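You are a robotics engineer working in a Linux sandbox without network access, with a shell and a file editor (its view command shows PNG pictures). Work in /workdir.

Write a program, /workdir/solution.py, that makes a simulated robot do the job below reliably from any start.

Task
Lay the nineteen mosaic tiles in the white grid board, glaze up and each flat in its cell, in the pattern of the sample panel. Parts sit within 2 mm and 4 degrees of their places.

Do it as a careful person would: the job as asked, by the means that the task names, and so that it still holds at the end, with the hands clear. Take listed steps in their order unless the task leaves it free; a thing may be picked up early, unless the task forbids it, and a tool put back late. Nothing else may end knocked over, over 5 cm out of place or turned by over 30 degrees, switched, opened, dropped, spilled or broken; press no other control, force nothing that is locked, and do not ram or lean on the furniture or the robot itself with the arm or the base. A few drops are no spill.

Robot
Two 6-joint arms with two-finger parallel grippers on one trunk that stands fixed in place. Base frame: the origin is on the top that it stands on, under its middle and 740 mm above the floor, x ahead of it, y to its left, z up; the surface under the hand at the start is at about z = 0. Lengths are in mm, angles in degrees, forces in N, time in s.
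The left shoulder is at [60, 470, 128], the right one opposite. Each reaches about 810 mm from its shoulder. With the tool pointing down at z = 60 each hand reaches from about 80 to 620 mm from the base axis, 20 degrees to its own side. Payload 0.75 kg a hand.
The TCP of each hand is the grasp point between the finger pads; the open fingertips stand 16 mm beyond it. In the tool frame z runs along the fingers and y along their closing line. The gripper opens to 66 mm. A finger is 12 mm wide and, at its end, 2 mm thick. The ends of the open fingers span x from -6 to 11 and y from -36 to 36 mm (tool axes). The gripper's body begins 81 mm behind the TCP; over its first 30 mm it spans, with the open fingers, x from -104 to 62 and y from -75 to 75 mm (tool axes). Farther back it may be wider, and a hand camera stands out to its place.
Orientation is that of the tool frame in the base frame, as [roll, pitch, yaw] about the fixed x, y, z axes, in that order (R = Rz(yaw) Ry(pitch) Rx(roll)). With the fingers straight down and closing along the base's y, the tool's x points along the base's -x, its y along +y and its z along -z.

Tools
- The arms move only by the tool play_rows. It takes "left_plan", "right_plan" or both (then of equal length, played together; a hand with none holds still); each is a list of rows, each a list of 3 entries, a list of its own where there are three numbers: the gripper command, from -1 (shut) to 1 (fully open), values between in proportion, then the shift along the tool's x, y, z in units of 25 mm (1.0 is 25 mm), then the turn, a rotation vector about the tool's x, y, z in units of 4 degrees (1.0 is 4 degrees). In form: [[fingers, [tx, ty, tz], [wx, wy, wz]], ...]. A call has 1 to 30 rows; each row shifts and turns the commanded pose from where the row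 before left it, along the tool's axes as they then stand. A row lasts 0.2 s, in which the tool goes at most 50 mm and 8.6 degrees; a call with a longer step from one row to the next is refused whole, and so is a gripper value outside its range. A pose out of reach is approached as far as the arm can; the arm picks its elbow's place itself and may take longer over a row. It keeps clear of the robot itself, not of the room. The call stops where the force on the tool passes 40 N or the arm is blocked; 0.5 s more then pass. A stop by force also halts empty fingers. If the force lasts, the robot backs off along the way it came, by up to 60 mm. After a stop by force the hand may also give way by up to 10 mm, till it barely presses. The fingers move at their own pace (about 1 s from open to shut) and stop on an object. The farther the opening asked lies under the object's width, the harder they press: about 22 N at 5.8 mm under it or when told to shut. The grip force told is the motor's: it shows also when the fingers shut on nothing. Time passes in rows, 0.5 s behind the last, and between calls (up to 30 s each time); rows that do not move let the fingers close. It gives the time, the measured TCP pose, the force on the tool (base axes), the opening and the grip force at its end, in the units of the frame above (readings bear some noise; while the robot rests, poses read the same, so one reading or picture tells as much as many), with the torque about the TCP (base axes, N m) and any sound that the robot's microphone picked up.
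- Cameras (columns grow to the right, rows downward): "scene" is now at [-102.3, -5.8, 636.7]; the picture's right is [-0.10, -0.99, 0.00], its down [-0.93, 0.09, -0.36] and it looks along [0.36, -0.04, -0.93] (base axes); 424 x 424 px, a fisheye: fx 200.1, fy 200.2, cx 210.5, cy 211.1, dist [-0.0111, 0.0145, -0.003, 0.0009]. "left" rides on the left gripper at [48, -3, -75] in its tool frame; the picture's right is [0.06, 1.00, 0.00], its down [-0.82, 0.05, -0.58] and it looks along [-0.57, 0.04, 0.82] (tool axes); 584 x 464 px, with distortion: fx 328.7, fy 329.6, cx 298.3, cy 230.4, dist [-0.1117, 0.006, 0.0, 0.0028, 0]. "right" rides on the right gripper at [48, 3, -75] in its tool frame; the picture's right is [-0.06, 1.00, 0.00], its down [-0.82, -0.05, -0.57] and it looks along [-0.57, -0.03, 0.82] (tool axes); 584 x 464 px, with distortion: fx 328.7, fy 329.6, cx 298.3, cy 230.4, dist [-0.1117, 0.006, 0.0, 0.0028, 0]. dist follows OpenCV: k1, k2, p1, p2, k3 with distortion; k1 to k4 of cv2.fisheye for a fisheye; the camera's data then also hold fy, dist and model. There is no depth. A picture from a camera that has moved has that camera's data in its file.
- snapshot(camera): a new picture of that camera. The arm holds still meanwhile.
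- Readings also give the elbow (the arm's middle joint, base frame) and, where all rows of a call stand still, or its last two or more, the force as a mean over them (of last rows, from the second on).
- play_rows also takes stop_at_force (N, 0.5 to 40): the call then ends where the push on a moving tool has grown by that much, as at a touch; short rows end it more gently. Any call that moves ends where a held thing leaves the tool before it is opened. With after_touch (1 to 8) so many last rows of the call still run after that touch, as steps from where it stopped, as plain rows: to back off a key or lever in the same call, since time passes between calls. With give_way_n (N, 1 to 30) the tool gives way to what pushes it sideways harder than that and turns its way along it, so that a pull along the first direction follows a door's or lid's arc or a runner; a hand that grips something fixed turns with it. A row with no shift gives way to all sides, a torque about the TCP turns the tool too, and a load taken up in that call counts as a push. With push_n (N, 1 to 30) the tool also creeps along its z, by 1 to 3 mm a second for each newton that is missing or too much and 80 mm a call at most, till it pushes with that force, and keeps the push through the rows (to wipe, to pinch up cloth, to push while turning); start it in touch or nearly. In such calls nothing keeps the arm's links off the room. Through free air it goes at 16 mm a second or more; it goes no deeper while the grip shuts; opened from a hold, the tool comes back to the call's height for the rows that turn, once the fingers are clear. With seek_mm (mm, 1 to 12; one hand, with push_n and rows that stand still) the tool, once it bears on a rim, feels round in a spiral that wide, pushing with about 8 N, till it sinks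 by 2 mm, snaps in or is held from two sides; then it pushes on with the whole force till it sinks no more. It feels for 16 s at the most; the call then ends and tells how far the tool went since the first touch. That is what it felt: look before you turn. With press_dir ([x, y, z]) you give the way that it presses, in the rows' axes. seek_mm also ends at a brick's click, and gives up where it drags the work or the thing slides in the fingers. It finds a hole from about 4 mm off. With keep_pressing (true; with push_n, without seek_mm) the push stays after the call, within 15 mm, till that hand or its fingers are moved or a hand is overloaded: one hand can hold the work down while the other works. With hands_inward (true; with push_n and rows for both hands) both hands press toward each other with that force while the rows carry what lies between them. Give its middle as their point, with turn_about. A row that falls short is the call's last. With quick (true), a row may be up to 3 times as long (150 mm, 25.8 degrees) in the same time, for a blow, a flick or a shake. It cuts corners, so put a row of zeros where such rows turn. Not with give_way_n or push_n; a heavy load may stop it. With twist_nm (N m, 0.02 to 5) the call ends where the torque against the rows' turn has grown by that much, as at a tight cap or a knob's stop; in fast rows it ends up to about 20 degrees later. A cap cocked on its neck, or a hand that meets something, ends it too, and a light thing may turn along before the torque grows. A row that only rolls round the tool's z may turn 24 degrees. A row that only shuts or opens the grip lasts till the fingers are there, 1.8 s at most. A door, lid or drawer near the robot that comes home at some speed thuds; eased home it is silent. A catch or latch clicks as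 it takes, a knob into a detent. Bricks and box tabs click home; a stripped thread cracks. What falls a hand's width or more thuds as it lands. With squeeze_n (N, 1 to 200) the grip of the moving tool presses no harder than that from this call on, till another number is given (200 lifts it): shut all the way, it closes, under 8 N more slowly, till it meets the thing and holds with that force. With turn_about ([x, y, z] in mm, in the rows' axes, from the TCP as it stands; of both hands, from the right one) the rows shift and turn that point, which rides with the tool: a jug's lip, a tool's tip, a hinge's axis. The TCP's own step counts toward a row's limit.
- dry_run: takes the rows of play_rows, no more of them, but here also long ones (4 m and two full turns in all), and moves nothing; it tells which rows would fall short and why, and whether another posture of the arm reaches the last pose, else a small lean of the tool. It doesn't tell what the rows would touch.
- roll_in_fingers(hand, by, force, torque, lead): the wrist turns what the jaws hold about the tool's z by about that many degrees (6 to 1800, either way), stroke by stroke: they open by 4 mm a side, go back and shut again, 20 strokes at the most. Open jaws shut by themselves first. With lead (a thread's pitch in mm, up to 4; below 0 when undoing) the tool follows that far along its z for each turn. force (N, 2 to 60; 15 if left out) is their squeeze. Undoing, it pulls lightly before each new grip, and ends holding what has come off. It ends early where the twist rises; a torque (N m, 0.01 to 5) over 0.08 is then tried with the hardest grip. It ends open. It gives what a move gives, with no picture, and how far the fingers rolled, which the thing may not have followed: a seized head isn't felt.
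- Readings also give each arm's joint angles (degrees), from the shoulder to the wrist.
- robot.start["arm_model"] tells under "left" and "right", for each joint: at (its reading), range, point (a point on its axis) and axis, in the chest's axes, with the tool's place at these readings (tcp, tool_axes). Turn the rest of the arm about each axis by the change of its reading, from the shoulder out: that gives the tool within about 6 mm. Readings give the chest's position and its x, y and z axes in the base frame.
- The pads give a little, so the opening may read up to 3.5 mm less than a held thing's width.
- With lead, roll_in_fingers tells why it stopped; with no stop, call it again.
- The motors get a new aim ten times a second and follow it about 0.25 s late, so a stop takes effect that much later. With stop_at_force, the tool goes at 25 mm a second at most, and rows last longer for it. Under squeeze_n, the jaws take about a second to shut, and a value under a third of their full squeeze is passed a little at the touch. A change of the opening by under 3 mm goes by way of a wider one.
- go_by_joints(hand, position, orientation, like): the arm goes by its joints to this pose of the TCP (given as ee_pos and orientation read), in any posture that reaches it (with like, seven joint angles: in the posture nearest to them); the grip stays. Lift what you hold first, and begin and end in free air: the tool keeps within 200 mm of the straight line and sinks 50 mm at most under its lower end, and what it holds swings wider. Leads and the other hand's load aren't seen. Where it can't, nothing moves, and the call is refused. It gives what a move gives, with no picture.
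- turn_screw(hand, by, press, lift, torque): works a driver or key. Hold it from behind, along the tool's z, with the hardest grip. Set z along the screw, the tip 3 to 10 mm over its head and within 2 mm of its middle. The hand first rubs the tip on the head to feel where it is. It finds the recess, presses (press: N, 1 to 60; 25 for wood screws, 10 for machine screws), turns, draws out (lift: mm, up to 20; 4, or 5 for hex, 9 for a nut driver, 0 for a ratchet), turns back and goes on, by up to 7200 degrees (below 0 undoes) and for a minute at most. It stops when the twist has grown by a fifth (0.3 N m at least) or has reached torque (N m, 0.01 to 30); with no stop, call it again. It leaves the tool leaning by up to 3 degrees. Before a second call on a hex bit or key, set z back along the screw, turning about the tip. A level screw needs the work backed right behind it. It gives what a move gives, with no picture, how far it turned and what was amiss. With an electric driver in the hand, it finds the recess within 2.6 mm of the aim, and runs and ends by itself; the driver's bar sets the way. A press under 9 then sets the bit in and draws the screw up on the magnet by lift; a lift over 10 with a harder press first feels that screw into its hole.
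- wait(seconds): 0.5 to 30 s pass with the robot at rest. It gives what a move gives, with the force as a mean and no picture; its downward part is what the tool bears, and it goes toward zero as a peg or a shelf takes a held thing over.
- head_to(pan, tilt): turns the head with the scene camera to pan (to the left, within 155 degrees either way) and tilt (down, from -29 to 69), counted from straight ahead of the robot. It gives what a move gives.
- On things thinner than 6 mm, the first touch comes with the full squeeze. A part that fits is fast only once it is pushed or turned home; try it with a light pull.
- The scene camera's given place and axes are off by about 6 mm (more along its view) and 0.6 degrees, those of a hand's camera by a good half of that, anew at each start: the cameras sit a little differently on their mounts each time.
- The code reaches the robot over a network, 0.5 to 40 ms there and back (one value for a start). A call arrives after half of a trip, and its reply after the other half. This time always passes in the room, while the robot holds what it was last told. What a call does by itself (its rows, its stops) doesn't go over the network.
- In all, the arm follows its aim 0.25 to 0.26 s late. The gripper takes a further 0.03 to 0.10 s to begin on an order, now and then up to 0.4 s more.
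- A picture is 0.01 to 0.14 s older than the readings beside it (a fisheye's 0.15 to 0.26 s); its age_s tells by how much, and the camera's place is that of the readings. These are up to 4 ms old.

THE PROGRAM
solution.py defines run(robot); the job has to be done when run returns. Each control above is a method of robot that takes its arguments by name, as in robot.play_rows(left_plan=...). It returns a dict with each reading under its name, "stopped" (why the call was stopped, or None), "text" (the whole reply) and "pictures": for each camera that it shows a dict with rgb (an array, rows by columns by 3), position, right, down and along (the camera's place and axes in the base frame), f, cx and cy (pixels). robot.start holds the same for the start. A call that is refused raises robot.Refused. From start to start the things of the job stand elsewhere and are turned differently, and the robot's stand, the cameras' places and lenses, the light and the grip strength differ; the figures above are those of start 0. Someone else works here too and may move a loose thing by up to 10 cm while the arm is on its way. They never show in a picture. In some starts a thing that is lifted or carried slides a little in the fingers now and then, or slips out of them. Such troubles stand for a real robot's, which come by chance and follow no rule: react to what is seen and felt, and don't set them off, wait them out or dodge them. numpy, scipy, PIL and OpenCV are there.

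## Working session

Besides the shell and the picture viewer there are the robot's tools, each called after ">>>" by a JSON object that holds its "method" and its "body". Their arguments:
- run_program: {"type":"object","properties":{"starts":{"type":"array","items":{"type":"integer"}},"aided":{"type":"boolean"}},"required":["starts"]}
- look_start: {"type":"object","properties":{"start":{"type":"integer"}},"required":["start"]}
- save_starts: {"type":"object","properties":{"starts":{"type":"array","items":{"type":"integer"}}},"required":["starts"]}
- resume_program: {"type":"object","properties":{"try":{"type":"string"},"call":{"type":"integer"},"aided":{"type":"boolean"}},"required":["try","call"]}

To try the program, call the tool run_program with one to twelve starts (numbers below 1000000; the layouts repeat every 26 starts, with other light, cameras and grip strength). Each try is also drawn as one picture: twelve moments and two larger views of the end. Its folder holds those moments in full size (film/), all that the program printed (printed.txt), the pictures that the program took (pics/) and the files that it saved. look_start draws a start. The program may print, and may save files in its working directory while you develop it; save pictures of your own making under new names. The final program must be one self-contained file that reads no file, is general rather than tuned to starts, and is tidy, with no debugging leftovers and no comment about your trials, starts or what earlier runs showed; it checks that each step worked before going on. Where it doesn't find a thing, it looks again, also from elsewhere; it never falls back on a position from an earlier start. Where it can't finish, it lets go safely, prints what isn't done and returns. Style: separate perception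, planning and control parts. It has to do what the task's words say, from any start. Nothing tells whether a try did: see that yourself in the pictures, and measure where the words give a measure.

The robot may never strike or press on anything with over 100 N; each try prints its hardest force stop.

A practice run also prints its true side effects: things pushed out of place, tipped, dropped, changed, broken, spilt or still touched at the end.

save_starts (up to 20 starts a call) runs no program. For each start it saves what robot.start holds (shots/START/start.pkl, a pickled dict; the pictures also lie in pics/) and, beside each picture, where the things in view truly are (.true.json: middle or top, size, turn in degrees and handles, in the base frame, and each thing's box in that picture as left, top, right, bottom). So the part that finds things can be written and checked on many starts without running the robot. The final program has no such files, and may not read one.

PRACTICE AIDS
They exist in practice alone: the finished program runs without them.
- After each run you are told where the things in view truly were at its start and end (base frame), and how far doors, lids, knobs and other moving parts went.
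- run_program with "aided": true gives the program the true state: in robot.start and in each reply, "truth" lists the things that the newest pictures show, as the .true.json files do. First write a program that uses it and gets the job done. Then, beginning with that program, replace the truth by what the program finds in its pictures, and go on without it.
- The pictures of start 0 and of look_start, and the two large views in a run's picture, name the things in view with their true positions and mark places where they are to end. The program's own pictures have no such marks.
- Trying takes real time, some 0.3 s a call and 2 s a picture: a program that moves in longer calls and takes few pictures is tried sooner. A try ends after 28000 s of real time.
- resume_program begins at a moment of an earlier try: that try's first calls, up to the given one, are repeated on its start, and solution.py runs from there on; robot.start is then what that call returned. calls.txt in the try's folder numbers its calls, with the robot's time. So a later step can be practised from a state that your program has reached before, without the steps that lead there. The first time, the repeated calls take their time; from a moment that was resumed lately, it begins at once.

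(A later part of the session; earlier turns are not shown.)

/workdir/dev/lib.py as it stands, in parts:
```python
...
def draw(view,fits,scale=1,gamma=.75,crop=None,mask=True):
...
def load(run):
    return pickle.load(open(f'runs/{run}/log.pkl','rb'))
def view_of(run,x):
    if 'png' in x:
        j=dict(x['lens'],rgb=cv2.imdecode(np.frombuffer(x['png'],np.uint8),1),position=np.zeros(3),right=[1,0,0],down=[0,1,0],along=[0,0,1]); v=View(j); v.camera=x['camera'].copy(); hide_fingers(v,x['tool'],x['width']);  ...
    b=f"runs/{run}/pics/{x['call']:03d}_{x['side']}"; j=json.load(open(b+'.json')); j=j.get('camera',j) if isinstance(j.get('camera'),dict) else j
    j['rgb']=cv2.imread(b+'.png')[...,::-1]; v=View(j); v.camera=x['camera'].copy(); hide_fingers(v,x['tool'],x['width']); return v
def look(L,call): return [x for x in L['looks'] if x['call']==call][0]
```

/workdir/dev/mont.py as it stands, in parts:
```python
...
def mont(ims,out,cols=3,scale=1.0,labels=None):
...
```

```bash
cd /workdir && cat src/e_task.py dev/logger.py dev/lib.py dev/build.sh dev/exp5.py
```

```text
# ======================================================================
# The job
# ======================================================================

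RELEASE_GAP = 4.0                 # a tile is let go at the height of the ribs, which guide it in
RELEASE_OPENING = 2 * TILE_RADIUS + 4.5
HEAD_POSES = ((0, 55), (12, 46), (-12, 64))
TABLE_SPOTS = np.array([(x, y, TILE_LEVEL) for x in range(130, 660, 58) for y in range(-580, 621, 60)], float)


class Job:
    def __init__(self, robot):
        self.robot = robot
        self.arms = {side: Arm(robot, side) for side in SIDES}
        self.active = None
        self.planner = self.board = self.pattern = None
        self.tiles = []           # loose tiles
        self.laid = {}            # cell -> colour

    # ---------------------------------------------------------------- moving about

    def rest_pose(self, arm):
        x, y, _ = arm.kin.shoulder
        return tool_down((x + 190, y + np.sign(y) * 20, 270), 0)

    def rise(self, arm):
        if apply(arm.tool, FINGERTIP)[2] < CARRY_HEIGHT - 6:
            arm.glide(lifted(arm.tool))

    def travel(self, arm, target):
        self.rise(arm)
        poses = self.planner.route(arm.side, arm.tool, target)
        if poses is None:
            raise Setback(f"no clear way for the {arm.side} arm")
        arm.follow(poses)

    def use(self, side):
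        """The arm of that side, with the other one out of its way; None puts both at rest."""
        if self.active not in (None, side):
            arm = self.arms[self.active]
            self.travel(arm, self.rest_pose(arm))
            arm.anchor(arm.aim)
        self.active = side
        return self.arms.get(side)

    def look_at(self, target, distance, swing=0.0):
        """Points a hand camera at a target; returns the arm and its picture, or None."""
        def remoteness(side):
            return np.linalg.norm(target - self.arms[side].kin.shoulder) - 130 * (side == self.active)

        for side in sorted(SIDES, key=remoteness):
            tool = self.planner.viewpoint(side, target, distance, swing)
            if tool is not None:
                arm = self.use(side)
                self.travel(arm, tool)
                return arm, arm.look()
        return None

    # ---------------------------------------------------------------- getting to know the place

    def overviews(self):
        for pan, tilt in HEAD_POSES:
            self.robot.head_to(pan=pan, tilt=tilt)
            yield View(self.robot.snapshot(camera="scene")["pictures"]["scene"])

    def read_sample(self):
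        for view in self.overviews():
            board, panel = find_board(view, np.arange(0, 180, 2) * DEG), find_panel(view)
            if board is not None and panel is not None:
                break
        else:
            raise Setback("the grid board or the sample panel can't be seen")
        sample = read_pattern(view, panel)
        twist = np.round((yaw_of(board) - np.arctan2(panel[1, 0], panel[0, 0])) / (60 * DEG)) * 60 * DEG
        self.pattern = {cell: sample[np.linalg.norm(CELLS - spot, axis=1).argmin()]
                        for cell, spot in enumerate(apply(turn(2, twist), CELLS))}
        self.board = board
        self.planner = Planner({side: arm.kin for side, arm in self.arms.items()}, panel)
        trace('sample', ''.join(c[0] for c in sample), board[:3, 3], yaw_of(board) / DEG, panel[:3, 3])

    def find_board_again(self):
        for view in self.overviews():
            board = find_board(view, yaw_of(self.board) + np.arange(-60, 61, 2) * DEG)
            if board is not None:
                trace('board again', board[:3, 3], yaw_of(board) / DEG)
                if np.linalg.norm(board[:3, 3] - self.board[:3, 3]) > 22 or abs(wrap(yaw_of(board) - yaw_of(self.board))) > 4 * DEG:
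                    self.board = board
                return
        raise Setback("the grid board can't be seen")

    def calibrate_arms(self):
        sightings, rough = [], self.board
        for side in SIDES[::-1]:
            arm, offsets, whites = self.use(side), [], []
            for tool in self.planner.calibration_poses(side, self.board):
                self.travel(arm, tool)
                view = arm.look()
                fingers = fit_fingers(view, arm.tool, arm.width)
                if fingers.score > 0.6:
                    offsets.append((inverse(arm.tool) @ fingers.frame)[:3, 3] + (arm.given_mount - arm.mount)[:3, 3])
                    arm.mount = pose(-np.median(offsets, 0)) @ arm.given_mount
                    view.camera, view.hidden[:] = arm.tool @ arm.mount, 0
                    hide_fingers(view, arm.tool, arm.width)
                fit = locate_board(view, self.board, {}, 30 if whites else 80)
                if fit is None or not offsets:
                    continue
                whites.append(np.median([face_colour(view, fit.frame @ pose(cell)) for cell in CELLS
                                         if view.sees(view.project(cell, fit.frame))], 0))
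                sightings.append((side, arm.kin, arm.q, inverse(fit.frame) @ arm.tool))
                errors, self.board, misfit = calibrate(sightings, rough)
                for other in self.arms.values():
                    other.errors = errors[other.side]
                trace('calibrated', side, round(misfit, 1), errors[side] / DEG, self.board[:3, 3], round(yaw_of(self.board) / DEG, 1), offsets[-1])
            if len(whites) < 3 or misfit > 8:
                raise Setback(f"the {side} hand's camera doesn't show the board where it should be")
            arm.cast = np.median(whites, 0) / np.median(whites, 0).mean()

    def prepare(self):
        for arm in self.arms.values():
            arm.anchor(self.rest_pose(arm))
        for attempts_left in (2, 1, 0):
            try:
                self.use(None)
                self.read_sample()
                return self.calibrate_arms()
            except Setback as setback:
                trace('SETBACK', setback)
                if not attempts_left:
                    raise

    # ---------------------------------------------------------------- keeping track of the tiles

    @property
    def wanted(self):
        return {cell: colour for cell, colour in self.pattern.items() if cell not in self.laid}

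    def missing(self):
        return Counter(self.wanted.values()) - Counter(tile.colour for tile in self.tiles)

    def over_cells(self, place, margin=54):
        return np.linalg.norm(apply(self.board, CELLS)[:, :2] - place[:2], axis=1).min() < margin

    def notice(self, arm, view, around=None):
        """Takes note of the loose tiles in a picture, or of those around a place, and returns them."""
        board = None
        if around is None or self.over_cells(around, 90):
            board = locate_board(view, self.board, self.laid, 10)

        def loose(frame, colour):
            place = frame[:3, 3]
            if around is not None and np.linalg.norm(place[:2] - around[:2]) > 75:
                return False
            if box_distance(apply(inverse(self.planner.panel), [place]), PANEL_BOX)[0] < 10:
                return False
            if self.over_cells(place, 30):
                return board is not None and not belongs_to_board(view, board.frame, self.laid, frame, colour)
            return True

        noticed = []
        for tile in find_tiles(view, arm.cast, loose):
            known = min(self.tiles, key=lambda other: np.linalg.norm(other.place[:2] - tile.place[:2]), default=None)
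            if known is None or np.linalg.norm(known.place[:2] - tile.place[:2]) > 36:
                self.tiles.append(tile)
                known = tile
            elif tile.distance < known.distance + 30 or around is not None:
                vars(known).update(vars(tile), setbacks=known.setbacks)
            self.planner.widen(tile.place)
            noticed.append(known)
            trace('tile', tile)
        return noticed

    def search(self):
        """Looks over the table, and again from other sides, till the tiles for all open cells are known."""
        spots = TABLE_SPOTS[box_distance(apply(inverse(self.planner.panel), TABLE_SPOTS), PANEL_BOX) > 25]
        spots = spots[np.min([np.linalg.norm(spots - arm.kin.shoulder * [1, 1, 0], axis=1) for arm in self.arms.values()], 0) > 115]
        for distance, swing in ((330, 0), (260, 35 * DEG), (260, -35 * DEG)):
            unseen = spots
            while len(unseen) and self.missing():
                hand = self.arms[self.active or SIDES[0]].tool[:3, 3]
                gaps = np.linalg.norm(unseen[:, None] - unseen, axis=2)
                target = unseen[np.argmax((gaps < 0.45 * distance).sum(1) - np.linalg.norm(unseen - hand, axis=1) / 25)]
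                done = np.linalg.norm(unseen - target, axis=1) < 70
                sight = self.look_at(target, distance, swing)
                if sight:
                    arm, view = sight
                    self.notice(arm, view)
                    done |= view.sees(view.project(unseen[:, None] + hexagon(30))).all(1) & (
                        np.linalg.norm(unseen - view.camera[:3, 3], axis=1) < 1.35 * distance)
                unseen = unseen[~done]
            trace('searched', len(self.tiles), dict(self.missing()))
            if not self.missing():
                return
            self.use(None)
            self.find_board_again()

    # ---------------------------------------------------------------- picking and laying

    def take_aim(self, arm, move):
        """Looks at the tile from above its grip; False if it lies otherwise than the plan assumed."""
        tile, before = move.tile, replace(move.tile)
        if arm.opening < arm.FULL_OPENING:
            arm.open_to(arm.FULL_OPENING)
        self.travel(arm, tile.frame @ grip(move.flat, move.pitch) @ shift(z=-LOOK_BACK))
        view = arm.look()
        if tile not in self.notice(arm, view, before.place):
            frame = refit_tile(view, before.frame, tile.colour, 5)
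            if frame is None or self.over_cells(frame[:3, 3], 30):
                self.tiles.remove(tile)
                raise Setback("a tile is no longer where it was")
            vars(tile).update(vars(describe(view, frame, tile.colour)), setbacks=tile.setbacks)
        move.flat = int(np.argmax(FLATS @ tile.frame[:3, :3].T @ arm.tool[:3, 1]))
        others = [other.frame for other in self.tiles] + [self.board @ seat(cell) for cell in self.laid]
        cost = self.planner.pick_cost(arm.side, tile, move.flat, move.pitch, [f for f in others if f is not tile.frame])
        best = self.planner.best_pick(arm.side, tile, move.pitch, others)[0]
        trace('aim', round(cost, 1), round(best, 1), tile.clutter, move.flat)
        return (tile.colour == before.colour and np.linalg.norm(tile.place - before.place) < 25
                and cost < np.inf and (cost < best + 1.5 or before.distance < 220))

    def pick(self, arm, move):
        """Grips and lifts a tile; returns its pose in the tool's frame."""
        tile, hold = move.tile, grip(move.flat, move.pitch)
        tips = pose(FINGERTIP)
        tile.setbacks.append(tile.frame[:3, :3] @ FLATS[move.flat])
        for _ in range(3):
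            above = tile.frame @ shift(z=GRIP_DEPTH + 13) @ hold
            arm.glide(above, 14)
            frame = refit_tile(arm.look(), tile.frame, tile.colour, 2.5)
            if frame is None:
                raise Setback("a tile can't be made out from close by")
            tile.frame = frame
            offset = (inverse(frame) @ arm.tool @ tips)[:3, 3]
            trace('near', offset, round(tilt_of(frame) / DEG, 1), frame[:3, 3])
            if np.hypot(*offset[:2]) < 5:
                break
        target = tile.frame @ hold
        arm.glide(tile.frame @ shift(z=3.5) @ hold, 6)
        arm.settle(target, tips, (1.5, 0.7, 1.5 * DEG, 2 * DEG), 6)
        miss = difference(arm.tool @ tips, target @ tips)
        if abs(miss[:3] @ tile.frame[:3, 2]) > 1.8 or np.linalg.norm(miss[:3]) > 4:
            raise Setback("the fingers don't get down beside a tile")
        arm.open_to(0)
        if not arm.holds_tile:
            arm.open_to(arm.FULL_OPENING)
            raise Setback("the fingers didn't close on a tile")
        self.tiles.remove(tile)
        self.rise(arm)
        return inverse(hold)

    def see_load(self, arm, held, colour):
        """A picture with the carried tile masked, and that tile's pose in the tool's frame."""
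        if not arm.holds_tile:
            raise Setback("a tile slipped out of the fingers")
        view = arm.look()
        held = fit_held(view, arm.tool, held, colour)
        if held is None:
            raise Setback("the tile in the fingers can't be made out")
        view.hide(TILE_BODY, arm.tool @ held, 4)
        trace('held', arm, held)
        return view, held

    def see_board(self, view, doubtful=()):
        fit = locate_board(view, self.board, self.laid, 10, doubtful)
        if fit is None:
            self.find_board_again()
            fit = locate_board(view, self.board, self.laid, 40, doubtful)
        if fit is None:
            raise Setback("the board can't be made out from the hand")
        self.board = fit.frame
        trace('board', fit.frame[:3, 3], round(yaw_of(fit.frame) / DEG, 2), round(tilt_of(fit.frame) / DEG, 2))

    def lay(self, arm, held, colour, spot, exact):
        """Carries the held tile to a spot of the board and lets it go there."""
        held = self.see_load(arm, held, colour)[1]
        others = [tile.frame for tile in self.tiles] + [self.board @ seat(cell) for cell in self.laid]
        cost, twist = self.planner.best_drop(arm.side, self.board @ spot, held, others)
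        if np.isinf(cost):
            raise Setback("the place for a tile is out of reach")
        spot = spot @ turn(2, twist)
        self.travel(arm, lifted(self.board @ spot @ inverse(held)))
        for attempt in range(8):
            view, held = self.see_load(arm, held, colour)
            self.see_board(view)
            tips = apply(inverse(held), FINGERTIP + [[-5, 0, 0], [5, 0, 0]])
            gap = np.clip(-tips[:, 2].min() - 1.5, RELEASE_GAP, 7) if exact else 2.0
            goal = self.board @ spot @ shift(z=gap)
            miss = difference(arm.tool @ held, goal)
            aside = np.hypot(*miss[:2])
            trace('lay', attempt, miss * [1, 1, 1, 57.3, 57.3, 57.3], round(gap, 1))
            slack = (1 + 0.15 * attempt) if exact else 3
            if aside + 15 * abs(miss[5]) < 0.65 * slack and abs(miss[2]) < 1.0 * slack and np.hypot(*miss[3:5]) < 2.5 * DEG:
                arm.open_to(RELEASE_OPENING)
                return spot
            target = goal @ inverse(held)
            if aside > 30 or self.planner.strain(arm.side, target) == np.inf:
                raise Setback("the board is no longer where it was")
            if aside > 4 or np.linalg.norm(miss[3:]) > 6 * DEG:
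                if miss[2] < 10:
                    arm.glide(shift(z=12) @ arm.tool, 6)
                arm.glide(shift(z=14) @ target)
                arm.settle(shift(z=14) @ target, held, (1.5, 2.0, 1.5 * DEG, 1.5 * DEG), 3)
                continue
            if miss[2] > 6:
                arm.glide(shift(z=4) @ target, 7)
            arm.settle(target, held, (0.35, 0.6, 1.2 * DEG, 0.6 * DEG), 6)
        raise Setback("a tile doesn't come to rest over its place")

    def withdraw(self, arm):
        arm.glide(shift(z=14) @ arm.tool, 5)
        arm.opening = arm.FULL_OPENING
        arm.glide(shift(z=22) @ arm.tool, 6)

    def carry_out(self, move):
        arm = self.use(move.side)
        if not self.take_aim(arm, move):
            return
        origin, colour = move.tile.frame, move.tile.colour
        held = self.pick(arm, move)
        self.lay(arm, held, colour, move.spot, move.cell is not None)
        self.withdraw(arm)
        view = arm.look()
        if move.cell is None:
            self.notice(arm, view, (self.board @ move.spot)[:3, 3])
            return
        self.see_board(view, [move.cell])
        offset, score = seating(view, self.board, move.cell, colour)
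        trace('seating', move.cell, colour, offset[:3, 3], rotation_vector(offset) / DEG, round(score, 2))
        self.laid[move.cell] = colour

    def work(self):
        self.prepare()
        setbacks = 0
        while self.wanted and setbacks < 6:
            try:
                if self.missing():
                    self.search()
                move = self.planner.next_move(self.board, self.wanted, self.tiles, self.laid)
                if move is None:
                    raise Setback("no tile can be brought to an open cell")
                trace('MOVE', len(self.laid), move.side, move.tile.colour, move.tile.place, 'tilt', round(tilt_of(move.tile.frame) / DEG), 'pitch', round(move.pitch / DEG), 'cell', move.cell, 'cost', round(move.cost, 1))
                self.carry_out(move)
            except Setback as setback:
                trace('SETBACK', setback)
                setbacks += 1
                if self.active and self.arms[self.active].holds_tile:
                    return
        self.use(None)


def run(robot):
    job = Job(robot)
    try:
        job.work()
    except Setback as setback:
        print(setback)
    trace('end', job)


import pickle, time, traceback
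_out=open('out.txt','w'); _t0=time.time()
np.set_printoptions(suppress=True,linewidth=220,precision=1)
LOG=dict(moves=[],looks=[],truth=[],texts=[]); _calls=[0]; _truth=[None]
def say(*a):
    _out.write(f'[{_calls[0]}] '+' '.join(str(x) for x in a)+'\n'); _out.flush()
def trace(tag,*a):
    if tag=='move':
        s,start,wanted,kind=a
        LOG['moves'].append(dict(call=_calls[0],side=s.side,tag=kind,start=start,wanted=wanted,q=s.q,aim=s.kin.joints(s.aim),heading=s.heading.copy(),trim=s.trim.copy()))
    elif tag=='look':
        s,v=a; j=_job[0]
        LOG['looks'].append(dict(call=_calls[0],side=s.side,camera=v.camera.copy(),tool=s.tool,reading=s.reading,width=s.width,opening=s.opening,cast=s.cast,truth=_truth[0],board=j.board,laid=dict(j.laid),notes=[],lens=dict(f=v.focal[0],fy=v.focal[1],cx=v.centre[0],cy=v.centre[1],dist=v.distortion),png=cv2.imencode('.png',v.rgb.astype(np.uint8))[1].tobytes()))
    elif tag=='reply':
        t=a[0]['text']
        if a[0]['stopped'] or 'short' in t or 'sound' in t or 'heard' in t: say('TEXT',' | '.join(l for l in t.split('\n') if not l.startswith(('left_','right_','chest','head','t:')))[:400])
    elif tag=='tile':
        t=a[0]; best=''
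        if _truth[0]:
            T=[x for x in _truth[0] if x['name']=='mosaic tile']
            if T:
                x=min(T,key=lambda x:np.linalg.norm(t.place-x['centre'])); best=f"err {(t.frame@shift(z=-5.25))[:3,3]-x['centre']} true tilt {x['tilt']}"
        say('  tile',t.colour,t.place,round(tilt_of(t.frame)/DEG),'d',round(t.distance),best)
    elif tag=='held':
        s,h=a; p=apply(inverse(h),FINGERTIP)
        LOG['looks'][-1]['held']=h
        say('  held tips',p,'pitch',round(np.arctan2(h[0,2],-h[2,2])/DEG,1),'roll',round(h[1,2]/DEG,1),'yaw',round(wrap(np.arctan2(h[1,1],h[1,0]),60*DEG)/DEG,1),'w',s.width)
    elif tag=='end':
        say('END',len(a[0].laid),round(time.time()-_t0),'s real',round(time.process_time()),'s cpu')
    else:
        if LOG['looks']: LOG['looks'][-1]['notes'].append((tag,[x if not isinstance(x,Exception) else str(x) for x in a]))
        say(('' if tag.isupper() else '  ')+tag,*a)
class _Robot:
    def __init__(s,r): s._r=r
    def __getattr__(s,k):
        f=getattr(s._r,k)
        if k in('start','Refused'): return f
        def g(**kw):
            r=f(**kw); _calls[0]+=1
            if k=='snapshot': _truth[0]=r.get('truth')
            return r
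        return g
_job=[None]; _init=Job.__init__
def _ji(self,r): _job[0]=self; _init(self,r)
Job.__init__=_ji
_run=run
def run(robot):
    try: _run(_Robot(robot))
    except Exception: say('CRASH',traceback.format_exc()); raise
    finally: pickle.dump(LOG,open('log.pkl','wb'))
import pickle,sys,glob,os,time
sys.path.insert(0,'dev'); from mont import mont
def trace(*a): pass
for f in sorted(glob.glob('src/[abc]*.py')): exec(compile(open(f).read(),f,'exec'))
np.set_printoptions(suppress=True,linewidth=200,precision=2)
def toolof(r,h): return pose(r[h+'_ee_pos'],Rotation.from_euler('xyz',r[h+'_orientation'],degrees=True).as_matrix())
def draw(view,fits,scale=1,gamma=.75,crop=None,mask=True):
    im=(255*(view.rgb[...,::-1]/255)**gamma).astype(np.uint8)
    im=cv2.resize(im,None,fx=scale,fy=scale,interpolation=cv2.INTER_CUBIC)
    if mask:
        cs,_=cv2.findContours(cv2.resize(view.hidden,None,fx=scale,fy=scale,interpolation=0),cv2.RETR_LIST,cv2.CHAIN_APPROX_NONE); cv2.drawContours(im,cs,-1,(255,0,255),1)
    for f in fits:
        if f is None or not len(f.edges): continue
        for p,s in zip(view.project(f.edges.inner,f.frame),f.support):
            cv2.circle(im,tuple(np.round(((p+.5)*scale-.5)*16).astype(int).tolist()),20,(0,int(255*s),int(255*(1-s))) ,-1,cv2.LINE_AA,4)
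    if crop is not None: im=im[int(crop[1]*scale):int(crop[3]*scale),int(crop[0]*scale):int(crop[2]*scale)]
    return im
import json
def load(run):
    return pickle.load(open(f'runs/{run}/log.pkl','rb'))
def view_of(run,x):
    if 'png' in x:
        j=dict(x['lens'],rgb=cv2.imdecode(np.frombuffer(x['png'],np.uint8),1),position=np.zeros(3),right=[1,0,0],down=[0,1,0],along=[0,0,1]); v=View(j); v.camera=x['camera'].copy(); hide_fingers(v,x['tool'],x['width']); return v
    b=f"runs/{run}/pics/{x['call']:03d}_{x['side']}"; j=json.load(open(b+'.json')); j=j.get('camera',j) if isinstance(j.get('camera'),dict) else j
    j['rgb']=cv2.imread(b+'.png')[...,::-1]; v=View(j); v.camera=x['camera'].copy(); hide_fingers(v,x['tool'],x['width']); return v
def look(L,call): return [x for x in L['looks'] if x['call']==call][0]
#!/bin/bash
cd /workdir
if [ "$1" = final ]; then cat src/*.py | grep -v '^ *trace(' > solution.py
else cat src/*.py dev/logger.py $@ > solution.py; fi
python3 -m py_compile solution.py && wc -l solution.py
def _run(robot):
    robot.start=pickle.load(open('/workdir/shots/1/start.pkl','rb'))
    job=Job(robot); job.arms['left'].take(robot.wait(seconds=.5)); arm=job.arms['left']; job.active='left'
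    arm.errors=np.array([1.1,-.6,.1,-1.9,.8,-.6,.7,0,.3])*DEG; arm.mount=shift(-.9,1.1,.9)@arm.given_mount
    job.board=shift(312.8,93.8,17.5)@turn(2,90.2*DEG); job.laid={18:'green',17:'blue'}
    job.planner=Planner({s:a.kin for s,a in job.arms.items()},shift(554,91)@PANEL)
    arm.resync()
    for target,yaw,pitch,d in (((361,176,26),-60,-30,125),((313,176,20),-60,-32,125),((313,176,20),-30,-32,125),((361,176,26),-30,-32,125),((361,176,26),-60,0,110),((361,176,26),-30,20,110),((259,410,25),-1,-34,120),((259,410,25),-31,-34,120)):
        T=tool_down(target,yaw*DEG,pitch*DEG)@shift(.72*d-48 if 0 else -8,0,-16-(d-100))
        T=tool_down(target,yaw*DEG,pitch*DEG)@shift(d*np.sin(45*DEG if pitch<-10 else 25*DEG)-48,0,75-d*np.cos(45*DEG if pitch<-10 else 25*DEG))
        tip=apply(T,FINGERTIP)[2]
        if tip<40: T=at_height(T,40)
        say(T[:3,3],tip,arm.kin.leeway(arm.kin.joints(T))/DEG,apply(T,HAND_POINTS)[:,2].min())
        if arm.kin.leeway(arm.kin.joints(T))<0: continue
        job.travel(arm,shift(z=30)@T); arm.glide(T); v=arm.look(); locate_board(v,job.board,job.laid,10,[15]); arm.glide(shift(z=30)@T)
```

```bash
cd /workdir && ls runs/ runs/008_start1 && grep -v "  tile \|calibrated\|board fit" runs/008_start1/out.txt | head -120; cat dev/mont.py
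```

```text
runs/:
002_start1
004_start0
005_start0
005_start1
005_start10
006_start1
007_start1
007_start14
007_start20
007_start25
008_start1
008_start20
009_start1
010_start1

runs/008_start1:
calls.txt
film
film.png
log.pkl
out.txt
pics
printed.txt
solution.py
[0]   anchor left [  6.  -31.2   0.  110.8  -0.  100.4   6. ]
[1]   anchor right [ -6.  -31.2   0.  110.8   0.  100.4  -6. ]
[4]   sample gbgbwwbgwowgbwwbgbg [310.   85.   17.5] 90.0 [554.  91. 146.]
[19]   anchor right [ -5.3 -31.8   0.  111.3  -3.7 100.3  -3.8]
[45]   anchor left [  5.1 -31.4   0.  110.9   1.7  99.8   6.8]
[50]   searched 20 {}
[50] MOVE 0 left green [369.6 598.9  10.3] tilt 0 pitch 0 cell 18 cost 0.5
[51]   anchor right [ -5.  -31.2   0.  110.6  -3.3 100.1  -3.5]
[54]   aim 2.2 2.2 [0.4 0.3 0.2 0.2 0.8 0.8] 0
[56]   near [-1.7 -0.4 12. ] 1.3 [371.1 598.1  11.8]
[59]   settled 2 0.97 [-0.4  0.2 -0.7  0.3 -0.1  0. ]
[60]   opening 0 50.3
[62]   held fit 0.96 32
[62]   held tips [-0.1 -1.6 -6. ] pitch -0.9 roll 0.2 yaw 0.0 w 50.3
[64]   held fit 0.98 32
[64]   held tips [-0.1 -1.7 -6. ] pitch -1.5 roll -0.4 yaw -0.2 w 50.3
[64]   board [312.9  93.7  17. ] 90.21 0.26
[64]   lay 0 [-0.5  0.3 31.2  1.  -0.4 -0.2] 4.6
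[71]   settled 6 1.48 [-0.5  0.2  0.1  0.4 -0.3  0.2]
[72]   held fit 0.95 32
[72]   held tips [-0.1 -1.9 -6.2] pitch -1.5 roll -0.1 yaw -0.2 w 50.3
[72]   board [312.7  94.   17.4] 90.02 0.31
[72]   lay 1 [ 0.1 -1.2 -0.3 -0.5  0.6 -0.1] 4.9
[74]   settled 2 0.7 [ 0.1 -0.2  0.3  0.3 -0.6 -0.4]
[75]   held fit 0.94 32
[75]   held tips [-0.2 -2.  -6.5] pitch -1.7 roll 0.3 yaw -0.0 w 50.3
[75]   board [312.6  93.8  17.5] 89.81 0.23
[75]   lay 2 [-0.1 -0.1 -0.2 -0.3  1.1  0.3] 5.1
[76]   opening 55.5 55.9
[79]   board [312.7  93.8  17.4] 90.21 0.27
[79]   seating 18 green [-0.8 -0.3 -0.7] [ 0.8 -0.5 -0.5] 0.98
[79] MOVE 1 left blue [268.2 573.1  14.6] tilt 18 pitch 10 cell 17 cost -0.8
[81]   aim 0.1 0.1 [0.8 0.7 0.1 0.8 0.8 0.8] 0
[83]   near [-2.6 -4.4  9.7] 21.9 [271.4 571.4  20.2]
[85]   near [-0.2  1.  11.2] 19.3 [271.3 570.8  20.6]
[89]   settled 3 0.77 [ 0.4 -0.6  0.5  0.2 -0.4  0.3]
[90]   opening 0 50.1
[92]   held fit 0.92 32
[92]   held tips [-0.2 -0.7 -5.4] pitch 9.6 roll 0.4 yaw -0.1 w 50.1
[94]   held fit 0.94 32
[94]   held tips [ 0.  -0.9 -5.6] pitch 9.3 roll -0.3 yaw -0.1 w 50.1
[94]   board [312.8  93.8  17.3] 90.25 0.25
[94]   lay 0 [-0.4 -0.8 35.2  0.2 -0.5  0. ] 4.9
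[98]   settled 3 1.0 [-0.2  0.  -0.6  0.6 -0.   0.2]
[99]   held fit 0.92 32
[99]   held tips [-0.3 -1.1 -5.2] pitch 13.0 roll 1.6 yaw 0.1 w 50.1
[99]   board [313.   93.6  17. ] 90.28 0.19
[99]   lay 1 [ 0.3 -0.1 -0.1 -5.   0.  -0.4] 4.8
[104]   settled 5 0.94 [0.3 0.1 0.1 1.  0.  0.2]
[105]   held fit 0.94 32
[105]   held tips [-0.4 -1.  -5.2] pitch 12.6 roll 2.7 yaw 0.3 w 50.1
[105]   board [313.1  93.   16.7] 90.39 0.15
[105]   lay 2 [-0.1 -0.8  0.3 -1.3  1.3 -0.5] 4.7
[111]   settled 6 1.59 [ 0.1 -0.5 -0.6  1.3 -1.4 -0.1]
[112]   held fit 0.91 32
[112]   held tips [-0.5 -0.9 -5.2] pitch 11.6 roll 2.9 yaw 0.4 w 50.1
[112]   board [313.1  93.1  16.7] 90.41 0.15
[112]   lay 3 [-0.1 -0.6  0.7 -0.6  2.1 -0.1] 4.7
[113]   opening 55.5 55.6
[116]   board [312.9  94.1  17.5] 90.16 0.26
[116]   seating 17 blue [-0.9 -0.3 -0.4] [-0.4 -0.4  0.1] 0.89
[116] MOVE 2 left blue [367.5 411.9  18.5] tilt 1 pitch 0 cell 15 cost -0.5
[118]   aim 0.4 0.4 [0.  0.5 0.1 0.1 0.1 0.2] 0
[120]   near [-3.3  2.3  3.8] 1.4 [368.9 412.7  24.6]
[122]   settled 1 0.68 [-0.6  0.8  0.5  0.3 -0.1 -0.3]
[123]   opening 0 49.9
[125]   held fit 0.97 32
[125]   held tips [ 0.  -2.9 -7.7] pitch -0.6 roll 1.7 yaw 0.2 w 49.9
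[127]   held fit 0.94 32
[127]   held tips [-0.2 -2.9 -7.9] pitch 0.0 roll -0.7 yaw -0.4 w 49.9
[127]   board [312.8  93.8  17.3] 90.26 0.29
[127]   lay 0 [-0.6  0.4 34.4  2.8 -0.4  0.5] 6.4
[134]   settled 6 2.1 [ 0.3 -0.7 -0.7 -0.3 -1.2  0.1]
[135]   held fit 0.89 32
[135]   held tips [ 0.5 -3.3 -7.6] pitch 2.8 roll -2.7 yaw -0.5 w 49.9
[135]   board [313.2  93.7  17.3] 90.25 0.25
[135]   lay 1 [-1.2 -0.1  0.3  2.4 -1.6 -0. ] 6.3
[138]   settled 3 0.77 [-0.  -0.2 -0.  -0.6 -0.7 -0. ]
[139]   held fit 0.84 32
[139]   held tips [  0.4  -4.8 -10.3] pitch -4.0 roll -3.4 yaw -1.8 w 49.9
[139]   board [313.5  93.6  16.4] 90.24 0.16
[139]   lay 2 [-0.3  0.3  3.4  1.3  7.6  0.9] 7.0
[141]   settled 0 0.34 [ 0.5  0.2  0.1  0.1 -0.3  0. ]
[142]   held fit 0.95 32
[142]   held tips [-0.3 -3.1 -8.2] pitch -0.8 roll -1.2 yaw -0.8 w 49.9
[142]   board [313.1  93.7  17.3] 90.22 0.2
[142]   lay 3 [ 1.4  0.8 11.1 -2.3 -3.1 -0.9] 6.8
[144]   settled 1 0.98 [ 0.1 -0.2  0.6 -0.2 -0.6 -0. ]
[145]   held fit 0.92 32
[145]   held tips [-0.2 -3.2 -8.1] pitch -1.3 roll -0.2 yaw -0.5 w 49.9
[145]   board [313.   93.5  16.5] 90.29 0.26
[145]   lay 4 [-0.   0.4 -0.  -0.8  1.  -0.3] 6.7
[146]   opening 55.5 55.9
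[149]   board [313.2  93.6  17. ] 90.32 0.17
[149]   seating 15 blue [1.5 1.5 4.2] [ 1.7  3.3 -0.5] 0.93
[149] MOVE 3 left green [480.7 437.2  10.6] tilt 0 pitch 0 cell 16 cost 1.8
[151]   aim 2.2 2.2 [0.1 0.1 0.4 0.5 0.8 0. ] 2
[153]   near [ 0.7 -0.  13.4] 0.7 [481.9 437.8  11.2]
[156]   settled 2 0.7 [-0.9  0.4 -0.4 -0.1  1.1  0.1]
[157]   opening 0 50.0
[159]   held fit 0.99 30
[159]   held tips [ 0.5  0.1 -5. ] pitch -1.4 roll -0.2 yaw 0.1 w 50.0
[162]   held fit 0.98 30
[162]   held tips [ 0.4  0.1 -5. ] pitch -0.8 roll -0.5 yaw 0.1 w 50.0
[162]   board [312.2  93.7  16.8] 90.14 0.47
[162]   lay 0 [ 1.5  0.6 34.1 -1.   0.8  0.2] 4.0
[169]   settled 6 1.17 [-0.2  0.2  0.7 -0.1 -0.7 -0.2]
[170]   held fit 0.96 31
[170]   held tips [ 0.5  0.3 -5.6] pitch -0.6 roll 1.1 yaw 0.5 w 50.0
[170]   board [312.4  93.4  16.7] 90.09 0.2
[170]   lay 1 [-1.9 -0.7 -0.   2.   1.1 -0.3] 4.1
[176]   settled 6 1.96 [-0.5 -0.4  0.1 -2.2 -0.8  0. ]
[177]   held fit 0.95 31
[177]   held tips [ 0.5  0.3 -5.7] pitch -0.8 roll 1.2 yaw 0.6 w 50.0
[177]   board [312.4  93.5  16.9] 90.06 0.23
[177]   lay 2 [-1.2 -0.5 -0.1  2.4  0.7 -0.1] 4.3
[183]   settled 6 2.04 [-0.7 -0.3 -0.5 -0.8  0.8 -0.1]
[184]   held fit 0.94 31
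[184]   held tips [ 0.5  0.3 -5.6] pitch -0.5 roll 1.2 yaw 0.7 w 50.0
[184]   board [312.4  93.1  17.1] 90.08 0.14
import cv2,numpy as np,sys,os
def mont(ims,out,cols=3,scale=1.0,labels=None):
    L=[]
    for i,im in enumerate(ims):
        lab=labels[i] if labels else None
        if isinstance(im,str): lab=lab or os.path.basename(im); im=cv2.imread(im)
        im=cv2.resize(im,None,fx=scale,fy=scale,interpolation=cv2.INTER_AREA if scale<1 else cv2.INTER_CUBIC) if scale!=1 else im.copy()
        if lab: cv2.putText(im,str(lab),(4,im.shape[0]-6),0,0.45,(0,255,255),1)
        L.append(im)
    h=max(i.shape[0] for i in L); w=max(i.shape[1] for i in L)
    cols=min(cols,len(L)); rows=-(-len(L)//cols); M=np.zeros((rows*h,cols*w,3),np.uint8)
    for k,im in enumerate(L): M[k//cols*h:k//cols*h+im.shape[0],k%cols*w:k%cols*w+im.shape[1]]=im
    cv2.imwrite(out,M)
if __name__=='__main__':
    mont(sys.argv[4:],sys.argv[1],int(sys.argv[2]),float(sys.argv[3]))
```

View /workdir/start0/pics/000_scene.png

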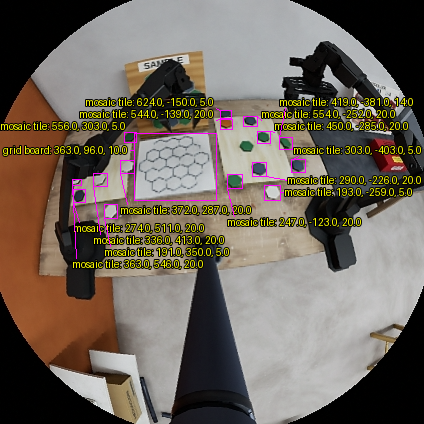

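```bash
cd /workdir && mkdir -p v && rm -f v/a.png && cat > dev/t18.py <<'E'
exec(open('dev/lib.py').read())
run='008_start1'; L=load(run)
ims=[]
for c in (99,139,149,177):
    x=look(L,c); v=view_of(run,x)
    ims.append(draw(v,[],1.3,mask=False))
mont(ims,'v/a.png',2)
E
python3 dev/t18.py
```

```text
(no output)
```

View /workdir/v/a.png

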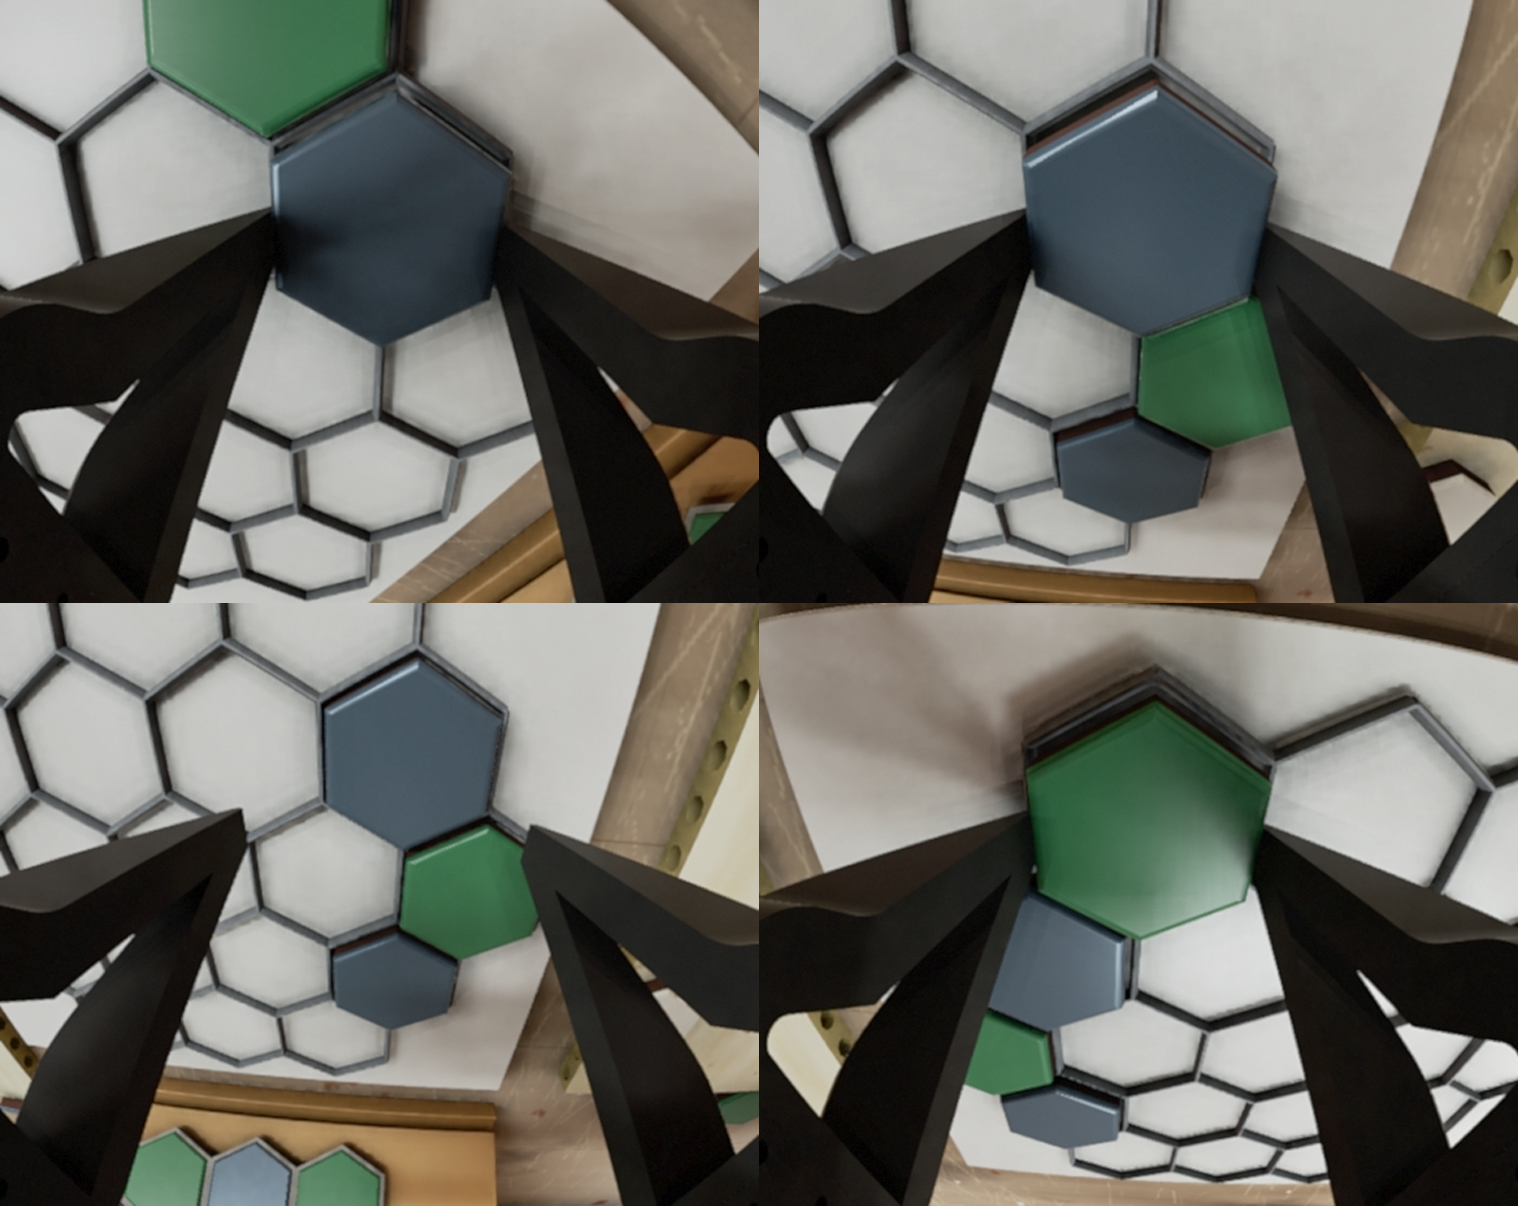

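```bash
cd /workdir && rm -f v/a.png && cat dev/t17.py && cat > dev/t18.py <<'E'
exec(open('dev/lib.py').read())
run='008_start1'; L=load(run)
ims=[]
for c,crop in ((127,(190,50,340,150)),(125,(190,50,340,150)),(162,(190,50,340,150)),(159,(270,130,420,280))):
    x=look(L,c); v=view_of(run,x)
    ims.append(draw(v,[],5,gamma=.6,mask=False,crop=crop))
mont(ims,'v/a.png',2)
E
python3 dev/t18.py
```

```text
exec(open('dev/lib.py').read())
RIB[:]=[[-1.56,0],[-.05,3.3],[.05,3.3],[1.56,0]]
rows=[];ims=[]
for R,sel in (('010_start1',lambda x:x['call']<28),('008_start1',lambda x:x['call'] in(79,116,149))):
    for x in load(R)['looks']:
        if not sel(x): continue
        v=view_of(R,x); f=locate_board(v,x['board'],{},15,[18,17,15]); F=f.frame@pose(CELLS[18]); eye=apply(inverse(F),v.camera[:3,3])
        g=v.smooth[...,1]-(v.smooth[...,0]+v.smooth[...,2])/2
        for k,n in enumerate(FLATS):
            rho=np.arange(17,34,.1); al=np.cross(UP,n)
            px=v.project(np.array([[n*r+al*a+UP*9 for r in rho] for a in np.linspace(-8,8,9)]),F)
            ok=v.sees(px).all(1)
            if ok.sum()<4: continue
            pr=np.median(v.sample(px[ok],g),0); hi=np.median(pr[:30]); lo=np.median(pr[-25:])
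            # last crossing at half of the level just inside
            d=-np.gradient(cv2.GaussianBlur(pr[None],(0,0),2)[0]); i=d[35:].argmax()+35
            rows.append((x['call'],k,rho[i],np.arctan2(eye@n-rho[i],eye[2]-9),np.linalg.norm(eye)))
rows=np.array(rows); rows=rows[np.argsort(rows[:,3])]
def prof(p,a):
    r1,z1,r2,z2=p[:4]; t=np.tan(a)
    return np.where(a>0,r1+(9-z1)*t,np.maximum(r1+(9-z1)*t,r2+(9-z2)*t))
def res(p): return rows[:,2]-prof(p,rows[:,3])-FLATS[rows[:,1].astype(int),:2]@p[4:6]
r=least_squares(res,[25.5,8,23,10.5,0,0],loss='soft_l1',f_scale=.2); print(r.x)
for w,e in zip(rows,r.fun): print(int(w[0]),int(w[1]),round(w[3]/DEG),round(w[2]-FLATS[int(w[1]),:2]@r.x[4:6],2),round(e,2),end=' | ')
```

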